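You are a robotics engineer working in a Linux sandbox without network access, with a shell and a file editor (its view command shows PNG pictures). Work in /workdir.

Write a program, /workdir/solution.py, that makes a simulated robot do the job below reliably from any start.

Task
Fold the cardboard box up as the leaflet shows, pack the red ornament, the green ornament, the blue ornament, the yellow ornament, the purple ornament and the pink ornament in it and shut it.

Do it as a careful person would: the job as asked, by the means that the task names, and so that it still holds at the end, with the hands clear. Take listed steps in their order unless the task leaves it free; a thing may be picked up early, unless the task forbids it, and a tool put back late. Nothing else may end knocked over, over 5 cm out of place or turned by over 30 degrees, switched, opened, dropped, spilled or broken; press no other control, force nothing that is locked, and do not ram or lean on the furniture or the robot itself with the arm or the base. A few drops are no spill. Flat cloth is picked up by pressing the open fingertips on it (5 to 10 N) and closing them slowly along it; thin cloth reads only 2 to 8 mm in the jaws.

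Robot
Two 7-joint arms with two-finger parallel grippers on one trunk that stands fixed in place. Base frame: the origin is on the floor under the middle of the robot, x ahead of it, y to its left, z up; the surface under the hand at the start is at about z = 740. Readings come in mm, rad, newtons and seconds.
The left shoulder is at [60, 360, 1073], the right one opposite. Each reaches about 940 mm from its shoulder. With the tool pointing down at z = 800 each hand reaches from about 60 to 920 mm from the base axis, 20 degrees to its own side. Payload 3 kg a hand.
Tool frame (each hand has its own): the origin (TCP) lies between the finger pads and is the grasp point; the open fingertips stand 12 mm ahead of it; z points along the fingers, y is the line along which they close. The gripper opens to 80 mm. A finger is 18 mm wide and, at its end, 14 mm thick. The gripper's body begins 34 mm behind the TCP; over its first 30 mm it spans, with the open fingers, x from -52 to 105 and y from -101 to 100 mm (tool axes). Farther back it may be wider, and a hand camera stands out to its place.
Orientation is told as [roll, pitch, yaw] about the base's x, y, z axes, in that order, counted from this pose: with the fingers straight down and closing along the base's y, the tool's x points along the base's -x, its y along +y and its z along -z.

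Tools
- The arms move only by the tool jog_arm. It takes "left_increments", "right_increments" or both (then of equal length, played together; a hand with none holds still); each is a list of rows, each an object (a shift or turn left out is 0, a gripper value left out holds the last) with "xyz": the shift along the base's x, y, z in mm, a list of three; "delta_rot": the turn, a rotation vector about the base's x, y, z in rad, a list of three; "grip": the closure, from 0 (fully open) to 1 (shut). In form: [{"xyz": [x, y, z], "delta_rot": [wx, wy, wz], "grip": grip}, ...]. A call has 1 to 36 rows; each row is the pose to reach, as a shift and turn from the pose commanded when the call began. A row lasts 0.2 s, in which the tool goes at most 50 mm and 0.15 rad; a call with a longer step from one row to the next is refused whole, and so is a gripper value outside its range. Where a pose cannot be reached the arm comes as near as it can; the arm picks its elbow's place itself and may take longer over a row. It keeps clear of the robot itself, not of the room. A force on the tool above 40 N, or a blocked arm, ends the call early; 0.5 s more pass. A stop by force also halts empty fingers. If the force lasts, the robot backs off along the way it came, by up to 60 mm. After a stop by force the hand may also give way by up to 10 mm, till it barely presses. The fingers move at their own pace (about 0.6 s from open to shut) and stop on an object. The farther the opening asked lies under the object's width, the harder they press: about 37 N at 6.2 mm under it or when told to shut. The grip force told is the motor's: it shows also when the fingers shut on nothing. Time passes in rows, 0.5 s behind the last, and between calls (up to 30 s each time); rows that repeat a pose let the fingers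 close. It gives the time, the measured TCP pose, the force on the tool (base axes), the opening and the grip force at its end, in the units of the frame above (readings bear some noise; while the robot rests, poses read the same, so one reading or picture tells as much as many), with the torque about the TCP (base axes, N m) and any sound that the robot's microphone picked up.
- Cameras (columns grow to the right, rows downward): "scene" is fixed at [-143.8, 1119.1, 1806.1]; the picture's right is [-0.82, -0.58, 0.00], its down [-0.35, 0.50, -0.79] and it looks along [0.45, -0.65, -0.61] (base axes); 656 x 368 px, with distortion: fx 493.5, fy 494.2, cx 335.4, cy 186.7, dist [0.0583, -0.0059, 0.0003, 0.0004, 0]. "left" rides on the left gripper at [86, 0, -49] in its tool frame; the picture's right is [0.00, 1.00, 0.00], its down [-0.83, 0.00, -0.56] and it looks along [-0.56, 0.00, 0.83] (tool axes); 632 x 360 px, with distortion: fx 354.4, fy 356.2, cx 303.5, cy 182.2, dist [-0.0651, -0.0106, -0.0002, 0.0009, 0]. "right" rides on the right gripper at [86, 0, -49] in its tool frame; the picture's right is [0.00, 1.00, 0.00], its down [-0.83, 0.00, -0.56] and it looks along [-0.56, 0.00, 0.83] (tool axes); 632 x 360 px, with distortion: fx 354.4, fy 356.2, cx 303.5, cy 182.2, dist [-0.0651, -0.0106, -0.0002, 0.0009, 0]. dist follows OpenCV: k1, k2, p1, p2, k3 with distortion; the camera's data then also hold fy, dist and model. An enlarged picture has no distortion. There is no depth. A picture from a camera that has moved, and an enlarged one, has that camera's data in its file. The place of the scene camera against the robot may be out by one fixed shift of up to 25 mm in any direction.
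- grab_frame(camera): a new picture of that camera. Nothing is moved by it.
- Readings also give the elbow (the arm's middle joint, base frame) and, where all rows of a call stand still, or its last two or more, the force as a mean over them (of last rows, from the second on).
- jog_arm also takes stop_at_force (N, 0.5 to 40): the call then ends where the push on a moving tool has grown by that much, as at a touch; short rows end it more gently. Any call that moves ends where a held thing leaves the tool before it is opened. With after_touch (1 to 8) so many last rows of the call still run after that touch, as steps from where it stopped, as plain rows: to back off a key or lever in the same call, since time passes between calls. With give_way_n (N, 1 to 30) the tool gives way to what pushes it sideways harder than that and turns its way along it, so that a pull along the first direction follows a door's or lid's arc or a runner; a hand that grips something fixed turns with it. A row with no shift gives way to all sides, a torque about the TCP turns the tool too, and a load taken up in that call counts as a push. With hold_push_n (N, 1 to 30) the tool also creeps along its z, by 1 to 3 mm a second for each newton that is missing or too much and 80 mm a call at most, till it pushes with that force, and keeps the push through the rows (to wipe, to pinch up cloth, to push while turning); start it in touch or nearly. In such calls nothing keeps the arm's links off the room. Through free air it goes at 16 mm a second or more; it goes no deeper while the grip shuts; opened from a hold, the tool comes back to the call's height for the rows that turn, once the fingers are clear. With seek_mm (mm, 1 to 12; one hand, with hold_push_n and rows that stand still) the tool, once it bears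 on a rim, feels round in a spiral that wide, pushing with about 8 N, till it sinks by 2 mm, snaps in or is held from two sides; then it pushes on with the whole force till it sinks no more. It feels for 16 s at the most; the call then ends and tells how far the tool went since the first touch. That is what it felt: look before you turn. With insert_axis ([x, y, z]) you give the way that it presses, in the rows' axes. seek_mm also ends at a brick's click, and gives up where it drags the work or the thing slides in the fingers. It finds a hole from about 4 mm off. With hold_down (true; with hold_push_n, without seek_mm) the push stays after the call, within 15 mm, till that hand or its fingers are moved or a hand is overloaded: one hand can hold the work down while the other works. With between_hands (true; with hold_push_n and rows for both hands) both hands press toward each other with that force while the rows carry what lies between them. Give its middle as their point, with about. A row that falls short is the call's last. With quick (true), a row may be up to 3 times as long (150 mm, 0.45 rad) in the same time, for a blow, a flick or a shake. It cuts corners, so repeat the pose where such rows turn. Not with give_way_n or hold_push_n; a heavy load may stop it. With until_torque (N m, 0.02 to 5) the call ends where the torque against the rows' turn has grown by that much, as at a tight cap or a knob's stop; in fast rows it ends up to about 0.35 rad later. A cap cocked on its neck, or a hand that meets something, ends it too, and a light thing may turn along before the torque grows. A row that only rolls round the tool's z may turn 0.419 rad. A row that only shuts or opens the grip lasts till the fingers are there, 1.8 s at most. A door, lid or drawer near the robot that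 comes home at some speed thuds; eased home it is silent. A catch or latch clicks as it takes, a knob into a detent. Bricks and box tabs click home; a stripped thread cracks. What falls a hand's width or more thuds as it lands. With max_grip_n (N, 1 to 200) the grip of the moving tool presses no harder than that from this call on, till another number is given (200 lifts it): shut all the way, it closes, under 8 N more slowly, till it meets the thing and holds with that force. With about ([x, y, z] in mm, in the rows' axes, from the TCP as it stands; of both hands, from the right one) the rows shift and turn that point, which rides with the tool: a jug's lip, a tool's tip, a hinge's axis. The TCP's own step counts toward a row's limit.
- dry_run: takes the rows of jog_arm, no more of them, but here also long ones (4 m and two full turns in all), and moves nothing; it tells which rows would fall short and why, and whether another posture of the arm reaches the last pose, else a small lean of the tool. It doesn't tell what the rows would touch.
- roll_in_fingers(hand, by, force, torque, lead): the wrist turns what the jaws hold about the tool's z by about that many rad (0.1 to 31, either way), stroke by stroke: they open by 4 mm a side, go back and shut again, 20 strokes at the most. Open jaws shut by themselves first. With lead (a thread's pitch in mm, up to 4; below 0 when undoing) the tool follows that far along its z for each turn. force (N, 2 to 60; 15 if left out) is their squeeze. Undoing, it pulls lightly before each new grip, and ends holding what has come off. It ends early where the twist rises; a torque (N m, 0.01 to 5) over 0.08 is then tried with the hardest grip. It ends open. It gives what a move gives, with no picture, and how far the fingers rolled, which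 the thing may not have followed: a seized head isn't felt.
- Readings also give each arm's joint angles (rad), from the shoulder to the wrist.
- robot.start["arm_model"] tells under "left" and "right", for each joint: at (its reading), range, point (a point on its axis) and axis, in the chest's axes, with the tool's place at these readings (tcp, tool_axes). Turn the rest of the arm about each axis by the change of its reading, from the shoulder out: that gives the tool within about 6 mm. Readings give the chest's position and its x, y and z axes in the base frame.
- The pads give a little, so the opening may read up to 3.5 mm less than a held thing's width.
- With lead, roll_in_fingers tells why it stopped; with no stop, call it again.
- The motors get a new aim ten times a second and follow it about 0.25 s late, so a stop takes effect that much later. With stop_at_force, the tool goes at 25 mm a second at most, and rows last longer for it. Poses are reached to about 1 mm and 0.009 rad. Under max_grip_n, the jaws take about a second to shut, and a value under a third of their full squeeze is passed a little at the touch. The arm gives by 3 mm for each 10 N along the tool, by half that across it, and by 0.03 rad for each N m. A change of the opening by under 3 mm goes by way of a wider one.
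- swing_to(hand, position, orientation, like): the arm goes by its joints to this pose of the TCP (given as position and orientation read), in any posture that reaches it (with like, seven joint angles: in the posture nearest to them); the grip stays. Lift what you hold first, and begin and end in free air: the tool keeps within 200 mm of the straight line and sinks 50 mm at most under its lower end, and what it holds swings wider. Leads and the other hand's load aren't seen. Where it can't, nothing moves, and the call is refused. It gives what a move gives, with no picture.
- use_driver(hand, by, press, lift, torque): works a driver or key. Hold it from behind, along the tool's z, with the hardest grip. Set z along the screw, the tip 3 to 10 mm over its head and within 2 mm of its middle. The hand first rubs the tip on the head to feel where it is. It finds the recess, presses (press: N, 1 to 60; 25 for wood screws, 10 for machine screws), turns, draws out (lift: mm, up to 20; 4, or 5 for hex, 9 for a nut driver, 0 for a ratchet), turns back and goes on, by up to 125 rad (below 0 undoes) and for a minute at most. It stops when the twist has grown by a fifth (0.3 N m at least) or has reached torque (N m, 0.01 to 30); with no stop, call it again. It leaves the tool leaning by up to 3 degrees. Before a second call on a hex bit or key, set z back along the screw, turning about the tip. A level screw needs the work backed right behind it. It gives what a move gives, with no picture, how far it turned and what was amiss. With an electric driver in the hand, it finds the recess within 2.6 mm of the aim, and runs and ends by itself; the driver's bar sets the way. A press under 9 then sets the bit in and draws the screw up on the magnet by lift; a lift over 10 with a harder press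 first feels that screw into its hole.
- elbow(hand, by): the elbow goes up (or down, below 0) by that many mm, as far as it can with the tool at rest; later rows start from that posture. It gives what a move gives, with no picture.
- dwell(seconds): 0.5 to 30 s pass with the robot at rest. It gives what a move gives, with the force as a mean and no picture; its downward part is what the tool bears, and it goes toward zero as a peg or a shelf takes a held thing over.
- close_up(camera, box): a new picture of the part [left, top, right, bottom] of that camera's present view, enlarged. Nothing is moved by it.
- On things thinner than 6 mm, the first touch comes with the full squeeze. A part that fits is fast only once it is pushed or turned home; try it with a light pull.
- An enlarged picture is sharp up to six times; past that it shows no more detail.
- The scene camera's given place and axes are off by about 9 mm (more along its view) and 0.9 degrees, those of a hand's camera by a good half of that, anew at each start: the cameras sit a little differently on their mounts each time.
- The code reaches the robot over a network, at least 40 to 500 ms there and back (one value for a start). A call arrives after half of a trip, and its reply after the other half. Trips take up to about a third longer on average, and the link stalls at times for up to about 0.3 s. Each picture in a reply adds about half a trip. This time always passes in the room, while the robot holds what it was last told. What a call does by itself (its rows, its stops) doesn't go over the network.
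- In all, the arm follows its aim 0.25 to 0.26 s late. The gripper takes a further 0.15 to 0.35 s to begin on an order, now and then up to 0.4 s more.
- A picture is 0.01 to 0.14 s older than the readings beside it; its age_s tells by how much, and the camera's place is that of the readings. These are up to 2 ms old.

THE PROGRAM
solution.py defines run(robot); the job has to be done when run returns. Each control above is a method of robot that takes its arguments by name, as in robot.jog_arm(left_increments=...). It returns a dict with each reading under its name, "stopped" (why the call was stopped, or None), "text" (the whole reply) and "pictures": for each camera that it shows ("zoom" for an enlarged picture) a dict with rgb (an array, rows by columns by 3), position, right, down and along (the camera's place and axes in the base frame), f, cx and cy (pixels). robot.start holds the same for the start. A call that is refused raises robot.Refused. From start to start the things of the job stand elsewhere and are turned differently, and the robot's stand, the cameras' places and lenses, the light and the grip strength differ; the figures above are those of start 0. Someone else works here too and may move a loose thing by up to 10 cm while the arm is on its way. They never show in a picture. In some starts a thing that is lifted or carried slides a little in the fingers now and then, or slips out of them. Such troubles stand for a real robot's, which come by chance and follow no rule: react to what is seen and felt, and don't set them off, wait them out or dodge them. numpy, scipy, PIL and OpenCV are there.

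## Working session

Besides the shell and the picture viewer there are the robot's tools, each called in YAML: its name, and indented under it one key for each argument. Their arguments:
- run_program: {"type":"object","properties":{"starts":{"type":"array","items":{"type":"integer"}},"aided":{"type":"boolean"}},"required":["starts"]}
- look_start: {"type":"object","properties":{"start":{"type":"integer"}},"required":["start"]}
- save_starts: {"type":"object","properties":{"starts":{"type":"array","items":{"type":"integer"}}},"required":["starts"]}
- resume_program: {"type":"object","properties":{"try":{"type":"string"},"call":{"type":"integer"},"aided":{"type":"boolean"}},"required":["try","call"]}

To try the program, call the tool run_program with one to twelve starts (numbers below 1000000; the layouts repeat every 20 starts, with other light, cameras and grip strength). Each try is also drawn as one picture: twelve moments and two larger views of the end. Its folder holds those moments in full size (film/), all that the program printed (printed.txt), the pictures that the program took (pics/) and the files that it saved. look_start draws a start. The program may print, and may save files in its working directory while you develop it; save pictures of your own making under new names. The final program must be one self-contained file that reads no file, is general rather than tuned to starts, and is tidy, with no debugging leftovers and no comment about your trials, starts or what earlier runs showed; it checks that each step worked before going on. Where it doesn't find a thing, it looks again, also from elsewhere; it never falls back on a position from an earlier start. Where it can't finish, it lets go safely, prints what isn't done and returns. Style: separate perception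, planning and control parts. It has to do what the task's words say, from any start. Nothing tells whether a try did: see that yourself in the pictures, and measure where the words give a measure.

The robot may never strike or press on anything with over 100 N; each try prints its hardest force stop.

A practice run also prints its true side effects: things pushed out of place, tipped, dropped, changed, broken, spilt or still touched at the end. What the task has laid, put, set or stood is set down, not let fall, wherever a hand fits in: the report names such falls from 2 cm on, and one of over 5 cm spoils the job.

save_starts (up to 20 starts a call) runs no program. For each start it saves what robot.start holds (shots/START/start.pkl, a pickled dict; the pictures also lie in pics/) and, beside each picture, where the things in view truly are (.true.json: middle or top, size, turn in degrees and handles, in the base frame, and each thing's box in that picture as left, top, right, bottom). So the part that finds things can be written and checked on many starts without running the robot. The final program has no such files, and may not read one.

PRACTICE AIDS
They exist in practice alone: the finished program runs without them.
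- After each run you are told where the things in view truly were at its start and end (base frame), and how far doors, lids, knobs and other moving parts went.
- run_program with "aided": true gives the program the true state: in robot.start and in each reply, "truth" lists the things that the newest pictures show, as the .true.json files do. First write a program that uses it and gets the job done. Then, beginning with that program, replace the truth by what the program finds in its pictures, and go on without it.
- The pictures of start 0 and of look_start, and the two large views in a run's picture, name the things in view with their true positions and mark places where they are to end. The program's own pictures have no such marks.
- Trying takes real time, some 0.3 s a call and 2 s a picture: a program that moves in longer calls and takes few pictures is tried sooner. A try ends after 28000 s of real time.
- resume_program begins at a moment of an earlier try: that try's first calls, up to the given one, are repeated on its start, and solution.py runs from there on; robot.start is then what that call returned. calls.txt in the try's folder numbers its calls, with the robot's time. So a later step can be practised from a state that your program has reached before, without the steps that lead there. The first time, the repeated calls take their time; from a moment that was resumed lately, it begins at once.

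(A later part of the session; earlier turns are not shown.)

```bash
cd /workdir && ls && cat mk2 && wc -l src/*.py dev/*.py
```

```text
__pycache__
dev
m.png
m2.png
mk
mk2
ortho.py
pics
runs
shots
solution.py
src
start0
051: body hit flap tip (must be <44 above fingertip). finger outer face probably tapers 14 -> 26 over 39 mm (packing pushed the walls)
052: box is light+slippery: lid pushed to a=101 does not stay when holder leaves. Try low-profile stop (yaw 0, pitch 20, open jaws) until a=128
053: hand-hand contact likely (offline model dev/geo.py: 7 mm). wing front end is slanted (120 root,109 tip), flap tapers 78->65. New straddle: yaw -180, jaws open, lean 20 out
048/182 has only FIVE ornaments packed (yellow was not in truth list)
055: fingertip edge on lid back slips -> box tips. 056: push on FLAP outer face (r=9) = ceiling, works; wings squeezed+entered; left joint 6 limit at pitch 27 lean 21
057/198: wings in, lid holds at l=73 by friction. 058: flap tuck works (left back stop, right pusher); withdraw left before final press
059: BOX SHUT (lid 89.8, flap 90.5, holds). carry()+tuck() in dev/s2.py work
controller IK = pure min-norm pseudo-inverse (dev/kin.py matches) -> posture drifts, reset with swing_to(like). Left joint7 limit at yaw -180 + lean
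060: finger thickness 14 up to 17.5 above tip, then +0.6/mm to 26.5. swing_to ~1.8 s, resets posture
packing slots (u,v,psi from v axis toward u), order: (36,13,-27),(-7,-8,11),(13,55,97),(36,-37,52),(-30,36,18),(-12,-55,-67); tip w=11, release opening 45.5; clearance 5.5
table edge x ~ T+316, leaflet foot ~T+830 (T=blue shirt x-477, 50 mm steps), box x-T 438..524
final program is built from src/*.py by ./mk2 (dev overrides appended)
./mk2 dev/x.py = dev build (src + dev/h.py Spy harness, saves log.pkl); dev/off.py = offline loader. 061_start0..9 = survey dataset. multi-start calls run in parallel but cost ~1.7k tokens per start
#!/bin/bash
# ./mk2            -> final solution.py ; ./mk2 dev/x.py -> dev build
cd /workdir
if [ $# = 0 ]; then cat src/[0-9]*.py > solution.py; else cat src/[0-9]*.py dev/h.py "$@" > solution.py; fi
python3 -m py_compile solution.py
   90 src/00_head.py
  124 src/10_model.py
  173 src/20_perception.py
   39 src/22_room.py
  317 src/30_planning.py
  100 src/40_arms.py
    8 dev/d1.py
   12 dev/d2.py
   15 dev/e1.py
   29 dev/e10.py
    6 dev/e11.py
    9 dev/e12.py
    8 dev/e13.py
   11 dev/e14.py
    9 dev/e15.py
    7 dev/e16.py
    9 dev/e17.py
    5 dev/e18.py
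    9 dev/e19.py
   23 dev/e2.py
    4 dev/e20.py
   14 dev/e21.py
   20 dev/e3.py
   17 dev/e4.py
   10 dev/e5.py
   19 dev/e6.py
    8 dev/e7.py
   29 dev/e8.py
   26 dev/e9.py
   53 dev/geo.py
   37 dev/h.py
   31 dev/kin.py
  138 dev/lib.py
   35 dev/off.py
   23 dev/p1.py
   87 dev/s2.py
   75 dev/st.py
 1629 total
```

```bash
cd /workdir && cat src/00_head.py src/10_model.py
```

```text
"""Fold a cardboard mailer box from its flat blank, pack six ornaments in it and shut it.

The file has five parts: geometry, the model of the box, perception, planning and control.
Lengths are in mm and angles in degrees.  The box frame has its origin on the table under the
middle of the box's base: u points to the lid, v to the left and w up.
"""
import math
from collections import namedtuple

import cv2
import numpy as np
from scipy import ndimage
from scipy.spatial.transform import Rotation

HANDS = ('left', 'right')
SIDE = {'left': 1, 'right': -1}
OTHER = {'left': 'right', 'right': 'left'}
TABLE_Z = 740.0


class Trouble(Exception):
    """A step cannot be finished."""


class Mishap(Trouble):
    """A try at a step went wrong; the step may be tried again."""


# ======================================================================================
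# Geometry
# ======================================================================================

def vec(*values):
    return np.array(values, float)


def sin(angle):
    return math.sin(math.radians(angle))


def cos(angle):
    return math.cos(math.radians(angle))


def unit(v):
    return v / np.linalg.norm(v, axis=-1, keepdims=True)


def turn(axis, angle):
    """Rotation matrix about a unit axis."""
    x, y, z = axis
    k = np.array([[0, -z, y], [z, 0, -x], [-y, x, 0]])
    return np.eye(3) + sin(angle) * k + (1 - cos(angle)) * k @ k


def heading(angle):
    """Unit vector in the u-w plane, raised by the angle from the u axis."""
    return vec(cos(angle), 0, sin(angle))


U, V, W = np.eye(3)
TOOL_DOWN = np.diag([-1.0, 1.0, -1.0])

Pose = namedtuple('Pose', 'position axes opening')


class Frame:
    """A place and a turn on the table."""

    def __init__(self, x, y, angle, z=TABLE_Z):
        self.origin, self.angle, self.axes = vec(x, y, z), angle, turn(W, angle)

    def to_base(self, points):
        return self.origin + points @ self.axes.T

    def to_local(self, points):
        return (points - self.origin) @ self.axes

    def moved(self, u=0.0, v=0.0, angle=0.0):
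        x, y, z = self.to_base(vec(u, v, 0))
        return Frame(x, y, self.angle + angle, z)

    def towards(self, other, share):
        x, y, z = self.origin + share * (other.origin - self.origin)
        return Frame(x, y, self.angle + share * (other.angle - self.angle), z)

    def path(self, poses):
        """Hand poses given in this frame, told in the base frame."""
        return [Pose(self.to_base(p.position), self.axes @ p.axes, p.opening) for p in poses]



# ======================================================================================
# The box as the leaflet shows it: card panels joined by creases
# ======================================================================================

PLY = 1.4                                       # half the card's thickness
HALF_LENGTH, HALF_WIDTH = 69.0, 86.5            # the base, from its middle to its creases
SIDE_HEIGHT, WALL_HEIGHT, WALL_TOP = 38.5, 39.0, 6.0
EAR_HINGE, LID_LENGTH, LID_HALF_WIDTH = 66.0, 128.0, 82.0
ORNAMENT_RADIUS, ORNAMENT_HEIGHT = 21.0, 16.0

# In the flat blank a panel hangs on its parent at a crease that lies so far out in that direction.
Panel = namedtuple('Panel', 'parent outward crease outline')


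def cut_blank():
    def across(*half):
        return vec(*half, *[(u, -v) for u, v in reversed(half)])

    def ear(length):
        return vec((65.7, 89.4), (65.7, 123.1), (45.7 + length, 123.1), (65.7 + length, 113), (65.7 + length, 89.4))

    panels = {
        'base': Panel(None, U, 0, across((-69.1, 86.5), (69.1, 86.5))),
        'front wall': Panel('base', -U, 69.1, across((-109, 86.8), (-69.1, 86.8))),
        'wall top': Panel('front wall', -U, 108.2, across((-115, 83.4), (-108.2, 83.4))),
        'inner wall': Panel('wall top', -U, 115, across((-151.7, 80.4), (-115, 83.4))),
        'back wall': Panel('base', U, 69.1, across((69.1, 86), (109, 86))),
        'lid': Panel('back wall', U, 108.2, across((108.2, 82.5), (235.8, 82.5))),
        'flap': Panel('lid', U, 235.6, across((235.6, 77.1), (266.2, 65.2)))}
    side_wall = vec((-66.6, 86.5), (-66.6, 125), (66.6, 125), (66.6, 86.5))
    tab = vec((-151.7, 30), (-154.7, 32), (-154.7, 63), (-151.7, 65))
    wing = vec((113.5, 82), (116.6, 91), (123.6, 98.7), (133.8, 105.6), (147.3, 112.7), (216.7, 112.7), (228.9, 82))
    for hand, side in SIDE.items():
        panels[hand + ' side'] = Panel('base', side * V, 86.5, side_wall * (1, side))
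        panels[hand + ' front ear'] = Panel(hand + ' side', -U, 65.7, ear(50.3) * (-1, side))
        panels[hand + ' back ear'] = Panel(hand + ' side', U, 65.7, ear(45.9) * (1, side))
        panels[hand + ' tab'] = Panel('inner wall', -U, 151.7, tab * (1, side))
        panels[hand + ' wing'] = Panel('lid', side * V, 82, wing * (1, side))
    return panels


PANELS = cut_blank()
NAMES = list(PANELS)


class Box:
    """Where the box stands and how far each panel is folded up."""

    def __init__(self, frame, folds=None):
        self.frame, self.folds = frame, {**dict.fromkeys(NAMES, 0.0), **(folds or {})}

    def folded(self, folds):
        return Box(self.frame, {**self.folds, **folds})

    def placed(self, frame):
        return Box(frame, self.folds)

    def placements(self):
        """Rotations and shifts that take each panel from the flat blank to the base frame."""
        done = {None: (self.frame.axes, self.frame.to_base(PLY * W))}
        for name, panel in PANELS.items():
            axes, shift = done[panel.parent]
            fold = turn((panel.outward[1], -panel.outward[0], 0), self.folds[name])
            hinge = panel.crease * panel.outward
            done[name] = axes @ fold, shift + axes @ (hinge - fold @ hinge)
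        return np.array([done[name][0] for name in NAMES]), np.array([done[name][1] for name in NAMES])

    def locate(self, panels, points):
        """Points of the flat blank, each on the panel with that index, in the base frame."""
        axes, shifts = self.placements()
        return np.einsum('nij,nj->ni', axes[panels], points) + shifts[panels]


def outline_normals(outline):
    """The outward normal of each edge of a convex outline."""
    step = np.roll(outline, -1, 0) - outline
    normals = unit(step[:, ::-1] * (1, -1))
    return normals * np.sign(np.sum(normals * (outline - outline.mean(0)), 1))[:, None]


def prism(outline, low, high):
    """A convex solid as planes (normal, offset), always nine of them."""
    normals = outline_normals(outline)
    planes = [(*n, 0, n @ p) for n, p in zip(normals, outline)] + [(0, 0, -1, -low)]
    return vec(*planes, *[(0, 0, 1, high)] * (9 - len(planes)))


def moved_solids(solids, axes, shifts):
    normals = solids[..., :3] @ np.swapaxes(axes, -1, -2)
    return np.dstack([normals, solids[..., 3] + np.sum(normals * shifts[..., None, :], -1)])


def sample_edges(spacing=4.0):
    """Points along all panel outlines: the panel's index, the point, the way along and the way out."""
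    rows = []
    for index, panel in enumerate(PANELS.values()):
        for start, end, out in zip(panel.outline, np.roll(panel.outline, -1, 0), outline_normals(panel.outline)):
            count = int(np.linalg.norm(end - start) / spacing)
            rows += [(index, *(start + (end - start) * (k + 0.5) / count), 0, *unit(end - start), 0, *out, 0)
                     for k in range(count)]
    rows = np.array(rows)
    return rows[:, 0].astype(int), rows[:, 1:4], rows[:, 4:7], rows[:, 7:]


def block(x0, x1, y0, y1, z0, z1):
    return prism(vec((x0, y0), (x0, y1), (x1, y1), (x1, y0)), z0, z1)


PANEL_SOLIDS = np.array([prism(panel.outline, -PLY, PLY) for panel in PANELS.values()])
EDGE_PANEL, EDGE_POINT, EDGE_ALONG, EDGE_OUT = sample_edges()

# The hand in its tool frame.
CAMERA_PLACE, CAMERA_SLANT = (86.0, 0.0, -49.0), 34.2
HAND_BODY = [block(-36, 36, -106, 106, -120, -30), block(-58, 112, -32, 32, -95, -28), block(-62, 62, -62, 62, -330, -100)]


def hand_solids(pose, with_body):
    """What hides the view: the two fingers and, seen from elsewhere, the gripper and the wrist."""
    gap = pose.opening / 2
    parts = [block(-13, 13, *sorted((side * (gap - 3), side * (gap + thick))), -40, tip)
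             for side in (1, -1) for thick, tip in ((18, 16), (32, -4))]
    return moved_solids(np.array(parts + HAND_BODY * with_body), pose.axes, pose.position)
```

```bash
cd /workdir && cat src/20_perception.py src/22_room.py
```

```text
# ======================================================================================
# Perception
# ======================================================================================

CARD_TINT = 0.4                                 # how much redder than the table the card is, as log(red / blue)


def sample(image, pixels, outside=0.0):
    """Values of an image between its pixels."""
    flat = pixels.reshape(-1, 2).astype(np.float32)
    padded = np.resize(flat, (math.ceil(max(len(flat), 1) / 1000), 1000, 2))
    values = cv2.remap(image, padded, None, cv2.INTER_LINEAR, borderValue=[outside] * 3)
    return values.reshape(-1, *image.shape[2:])[:len(flat)].reshape(*pixels.shape[:-1], *image.shape[2:])


def first_hit(eye, rays, solids):
    """For each ray the index of the nearest convex solid that it meets (-1 for none) and how far that is."""
    planes = solids.astype(np.float32)
    slope = planes[..., :3] @ rays.T.astype(np.float32)
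    slope[np.abs(slope) < 1e-9] = 1e-9
    reach = (planes[..., 3] - planes[..., :3] @ eye.astype(np.float32))[..., None] / slope
    enter = np.where(slope < 0, reach, 0).max(1).clip(0)
    leave = np.where(slope > 0, reach, np.inf).min(1)
    depth = np.where(enter < leave, enter, np.inf)
    nearest = depth.min(0)
    return np.where(np.isfinite(nearest), depth.argmin(0), -1), nearest


class Camera:
    """What is learnt about a hand camera: how it sits on its mount and how it shows the table's white."""

    def __init__(self):
        self.mount, self.white = np.zeros(6), None


class View:
    """A picture without distortion, with its camera and with the hands that hide parts of it."""

    def __init__(self, picture, camera, hands):
        self.camera, self.hands = camera, hands
        self.place = vec(*picture['position'])
        self.axes = np.stack([unit(vec(*picture[name])) for name in ('right', 'down', 'along')], 1)
        self.focal, self.centre = vec(picture['f'], picture.get('fy', picture['f'])), vec(picture['cx'], picture['cy'])
        matrix = vec((self.focal[0], 0, self.centre[0]), (0, self.focal[1], self.centre[1]), (0, 0, 1))
        rgb = cv2.undistort(np.ascontiguousarray(picture['rgb']), matrix, vec(*picture.get('dist', [0] * 5)))
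        self.size = vec(*rgb.shape[1::-1])
        self.rgb = cv2.GaussianBlur(rgb.astype(np.float32), (0, 0), 0.7)
        logs = np.log(self.rgb + 6)
        if camera.white is None:
            bright = logs[logs[..., 2] > np.percentile(logs[..., 2], 80)]
            camera.white = np.median(bright - bright.mean(1, keepdims=True), 0)
        self.logs = logs - camera.white
        self.light, self.tint = self.logs.mean(2), self.logs[..., 0] - self.logs[..., 2]
        green = self.logs[..., 1] - (self.logs[..., 0] + self.logs[..., 2]) / 2
        self.card = (np.clip(self.tint / CARD_TINT * 2 - 0.5, 0, 1) * np.clip((0.2 - np.abs(green)) / 0.08, 0, 1))

    def eye(self):
        mount = self.camera.mount
        return self.place + self.axes @ mount[:3], self.axes @ Rotation.from_rotvec(np.radians(mount[3:])).as_matrix()

    def project(self, points):
        place, axes = self.eye()
        local = (points - place) @ axes
        return local[..., :2] / np.maximum(local[..., 2:], 1) * self.focal + self.centre

    def rays(self, pixels):
        flat = (pixels - self.centre) / self.focal
        return unit(np.concatenate([flat, np.ones_like(flat[..., :1])], -1)) @ self.eye()[1].T

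    def at_height(self, pixels, z):
        place, rays = self.eye()[0], self.rays(pixels)
        return place + rays * (z - place[2]) / np.minimum(rays[..., 2:], -1e-3)

    def contains(self, pixels, margin=3):
        return np.all((pixels > margin) & (pixels < self.size - 1 - margin), -1)

    def meets(self, pixels, box=None):
        """What each pixel shows and how far off: a panel's index, a higher one for a hand, or -1."""
        solids = self.hands if box is None else np.concatenate([moved_solids(PANEL_SOLIDS, *box.placements()), self.hands])
        return first_hit(self.eye()[0], self.rays(pixels), solids)


Edges = namedtuple('Edges', 'panels points pixels normals')


def outer_edges(view, box):
    """The points of the box's outline against the background, with their normals in the picture."""
    axes, shifts = box.placements()
    axes, shifts = axes[EDGE_PANEL], shifts[EDGE_PANEL]
    middle, along, out = (np.einsum('nij,nj->ni', axes, x) for x in (EDGE_POINT, EDGE_ALONG, EDGE_OUT))
    middle += shifts
    pixels = view.project(middle)
    normals = unit(view.project(middle + along) - pixels + 1e-9)[:, ::-1] * (1, -1)
    normals *= np.sign(np.sum(normals * (view.project(middle + out) - pixels), 1))[:, None]
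    face = np.sign(np.sum(normals * (view.project(middle + axes[..., 2]) - pixels), 1))[:, None]
    pixels = view.project(middle + PLY * face * axes[..., 2])
    keep = np.arange(len(pixels))
    for offset in (1.0, 4.0):
        keep = keep[view.meets(pixels[keep] + offset * normals[keep], box)[0] < 0]
    return Edges(EDGE_PANEL[keep], (EDGE_POINT + PLY * face * W)[keep], pixels[keep], normals[keep])


def match_edges(view, edges, reach):
    """How far along its normal each outline point finds card ending against the table; nan where it doesn't."""
    steps = np.arange(-reach - 3, reach + 3.01, 0.5)
    pixels = edges.pixels[:, None] + steps[:, None] * edges.normals[:, None]
    card, blue = sample(view.card, pixels, np.nan), sample(view.rgb[..., 2], pixels, np.nan)
    rise = np.nan_to_num((blue[:, 2:] - blue[:, :-2])[:, 4:-4] / (blue[:, 10:] + 10))
    ends = np.nan_to_num(card[:, :-10] - card[:, 10:])
    steps = steps[5:-5]
    score = np.where(ends > 0.35, rise, 0) * np.exp(-0.5 * (steps / (reach + 1)) ** 2)
    best, rows = score[:, 1:-1].argmax(1) + 1, np.arange(len(score))
    before, peak, after = (rise[rows, best + k] for k in (-1, 0, 1))
    offset = steps[best] + 0.25 * np.clip((before - after) / np.minimum(before - 2 * peak + after, -1e-6), -2, 2)
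    return np.where(score[rows, best] > 0.04, offset, np.nan)


def fit_box(views, box, folds=(), place=True, cameras=(), reaches=(12, 7, 4, 3)):
    """Fits the box's outline to the views by its place, the named folds and the cameras' mounts.

    Returns the box and the share of its outline that was found where it should be.
    """
    def build(values):
        for k, camera in enumerate(cameras):
            camera.mount = values[3 + len(folds) + 6 * k:][:6]
        return Box(Frame(*values[:3]), {**box.folds, **dict(zip(folds, values[3:]))})

    def places(values, matches):
        state = build(values)
        return np.concatenate([np.sum(view.project(state.locate(e.panels, e.points)) * e.normals, 1)
                               for view, e in matches])

    start = vec(*box.frame.origin[:2], box.frame.angle, *[box.folds[name] for name in folds], *[0] * 6 * len(cameras))
    spread = vec(*(30, 30, 10) * np.full(3, 1 if place else 1e-5), *[12] * len(folds), *[3, 3, 3, .3, .3, .3] * len(cameras))
    values, found = start.copy(), 0.0
    values[3 + len(folds):] = np.ravel([camera.mount for camera in cameras])
    for reach in reaches:
        state = build(values)
        matches = [(view, outer_edges(view, state)) for view in views]
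        matches = [(view, Edges(*[x[view.contains(e.pixels)] for x in e])) for view, e in matches]
        offsets = np.concatenate([match_edges(view, e, reach) for view, e in matches])
        good = np.isfinite(offsets)
        if good.sum() < 12:
            return box, 0.0
        now = places(values, matches)
        slopes = np.stack([(places(values + 0.01 * step, matches) - now) / 0.01 for step in np.eye(len(values))], 1)[good]
        change = np.zeros(len(values))
        for scale in np.geomspace(reach / 2, max(reach / 8, 0.5), 5):
            weighted = slopes.T / (1 + ((offsets[good] - slopes @ change) / scale) ** 2) / (3 * scale ** 2)
            change = np.linalg.solve(weighted @ slopes + np.diag(spread ** -2),
                                     weighted @ offsets[good] + (start - values) / spread ** 2)
        values = values + change
        found = np.sum(np.abs(offsets[good] - slopes @ change) < 1.5) / len(offsets)
    return build(values), found


def search_box(views, box, span, turns):
    """The place, within the span and the turns of the given one, where the box's outline fits best."""
    shifts = np.stack(np.meshgrid(*[np.arange(-span, span + 1, 14.0)] * 2, [0]), -1).reshape(-1, 1, 3)
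    angles = np.arange(-turns, turns + 1, 4.0)
    scores = np.zeros((len(angles), len(shifts)))
    for view in views:
        card = cv2.GaussianBlur(view.card, (0, 0), 3)
        edges = outer_edges(view, box)
        edges = Edges(*[x[::max(len(x) // 100, 1)] for x in edges])
        for k, angle in enumerate(angles):
            pixels = view.project(box.placed(box.frame.moved(angle=angle)).locate(edges.panels, edges.points) + shifts)
            step = sample(card, pixels - 9 * edges.normals, np.nan) - sample(card, pixels + 9 * edges.normals, np.nan)
            scores[k] += np.nansum(step, 1)
    k, shift = np.unravel_index(scores.argmax(), scores.shape)
    return box.placed(Frame(*(box.frame.origin + shifts[shift, 0])[:2], box.frame.angle + angles[k]))


def taken_cells(views, box):
    """A 2 mm grid round the flat blank, and which of its cells don't show bare table or the blank."""
    xs, ys = box.frame.origin[0] + np.arange(-260, 420, 2.0), box.frame.origin[1] + np.arange(-220, 221, 2.0)
    cells = np.stack(np.broadcast_arrays(xs[:, None], ys, TABLE_Z), -1)
    blank = np.zeros(cells.shape[:2], np.uint8)
    for panel in PANELS.values():
        corners = box.frame.to_base(np.pad(panel.outline, ((0, 0), (0, 1))))
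        cv2.fillConvexPoly(blank, np.int32((corners[:, 1::-1] - (ys[0], xs[0])) / 2 + 0.5), 1)
    blank, near_blank = (ndimage.maximum_filter(blank, size) > 0 for size in (5, 15))
    seen, taken = np.zeros_like(blank), np.zeros_like(blank)
    for view in views:
        pixels = view.project(cells)
        shown = view.contains(pixels, 8) & ~blank
        shown[shown] = view.meets(pixels[shown])[0] < 0
        tint, light = sample(cv2.GaussianBlur(view.tint, (0, 0), 1), pixels), sample(view.light, pixels)
        table = shown & near_blank
        taken |= shown & ((np.abs(tint - np.median(tint[table])) > 0.05) | (light < np.median(light[table]) - 1)
                          | (ndimage.grey_closing(light, 5) - light > 0.15))
        seen |= shown
    return xs, ys, ~blank & (~seen | ndimage.binary_opening(taken, np.ones((2, 2))))


def free_span(places, taken, inside):
    return places[taken & (places < inside)].max(initial=places[0]), places[taken & (places > inside)].min(initial=places[-1])


def free_length(views, box):
    """The x of the table's near edge and of whatever stands beyond the blank."""
    xs, ys, taken = taken_cells(views, box)
    rows = ndimage.maximum_filter1d(taken[:, np.abs(ys - box.frame.origin[1]) < 130], 3, axis=0).mean(1) > 0.2
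    return free_span(xs, rows, box.frame.origin[0])


def free_width(views, box, x):
    """The y of the things to the right and to the left of the blank, around that x."""
    xs, ys, taken = taken_cells(views, box)
    return free_span(ys, taken[np.abs(xs - x) < 60].mean(0) > 0.15, box.frame.origin[1])
```

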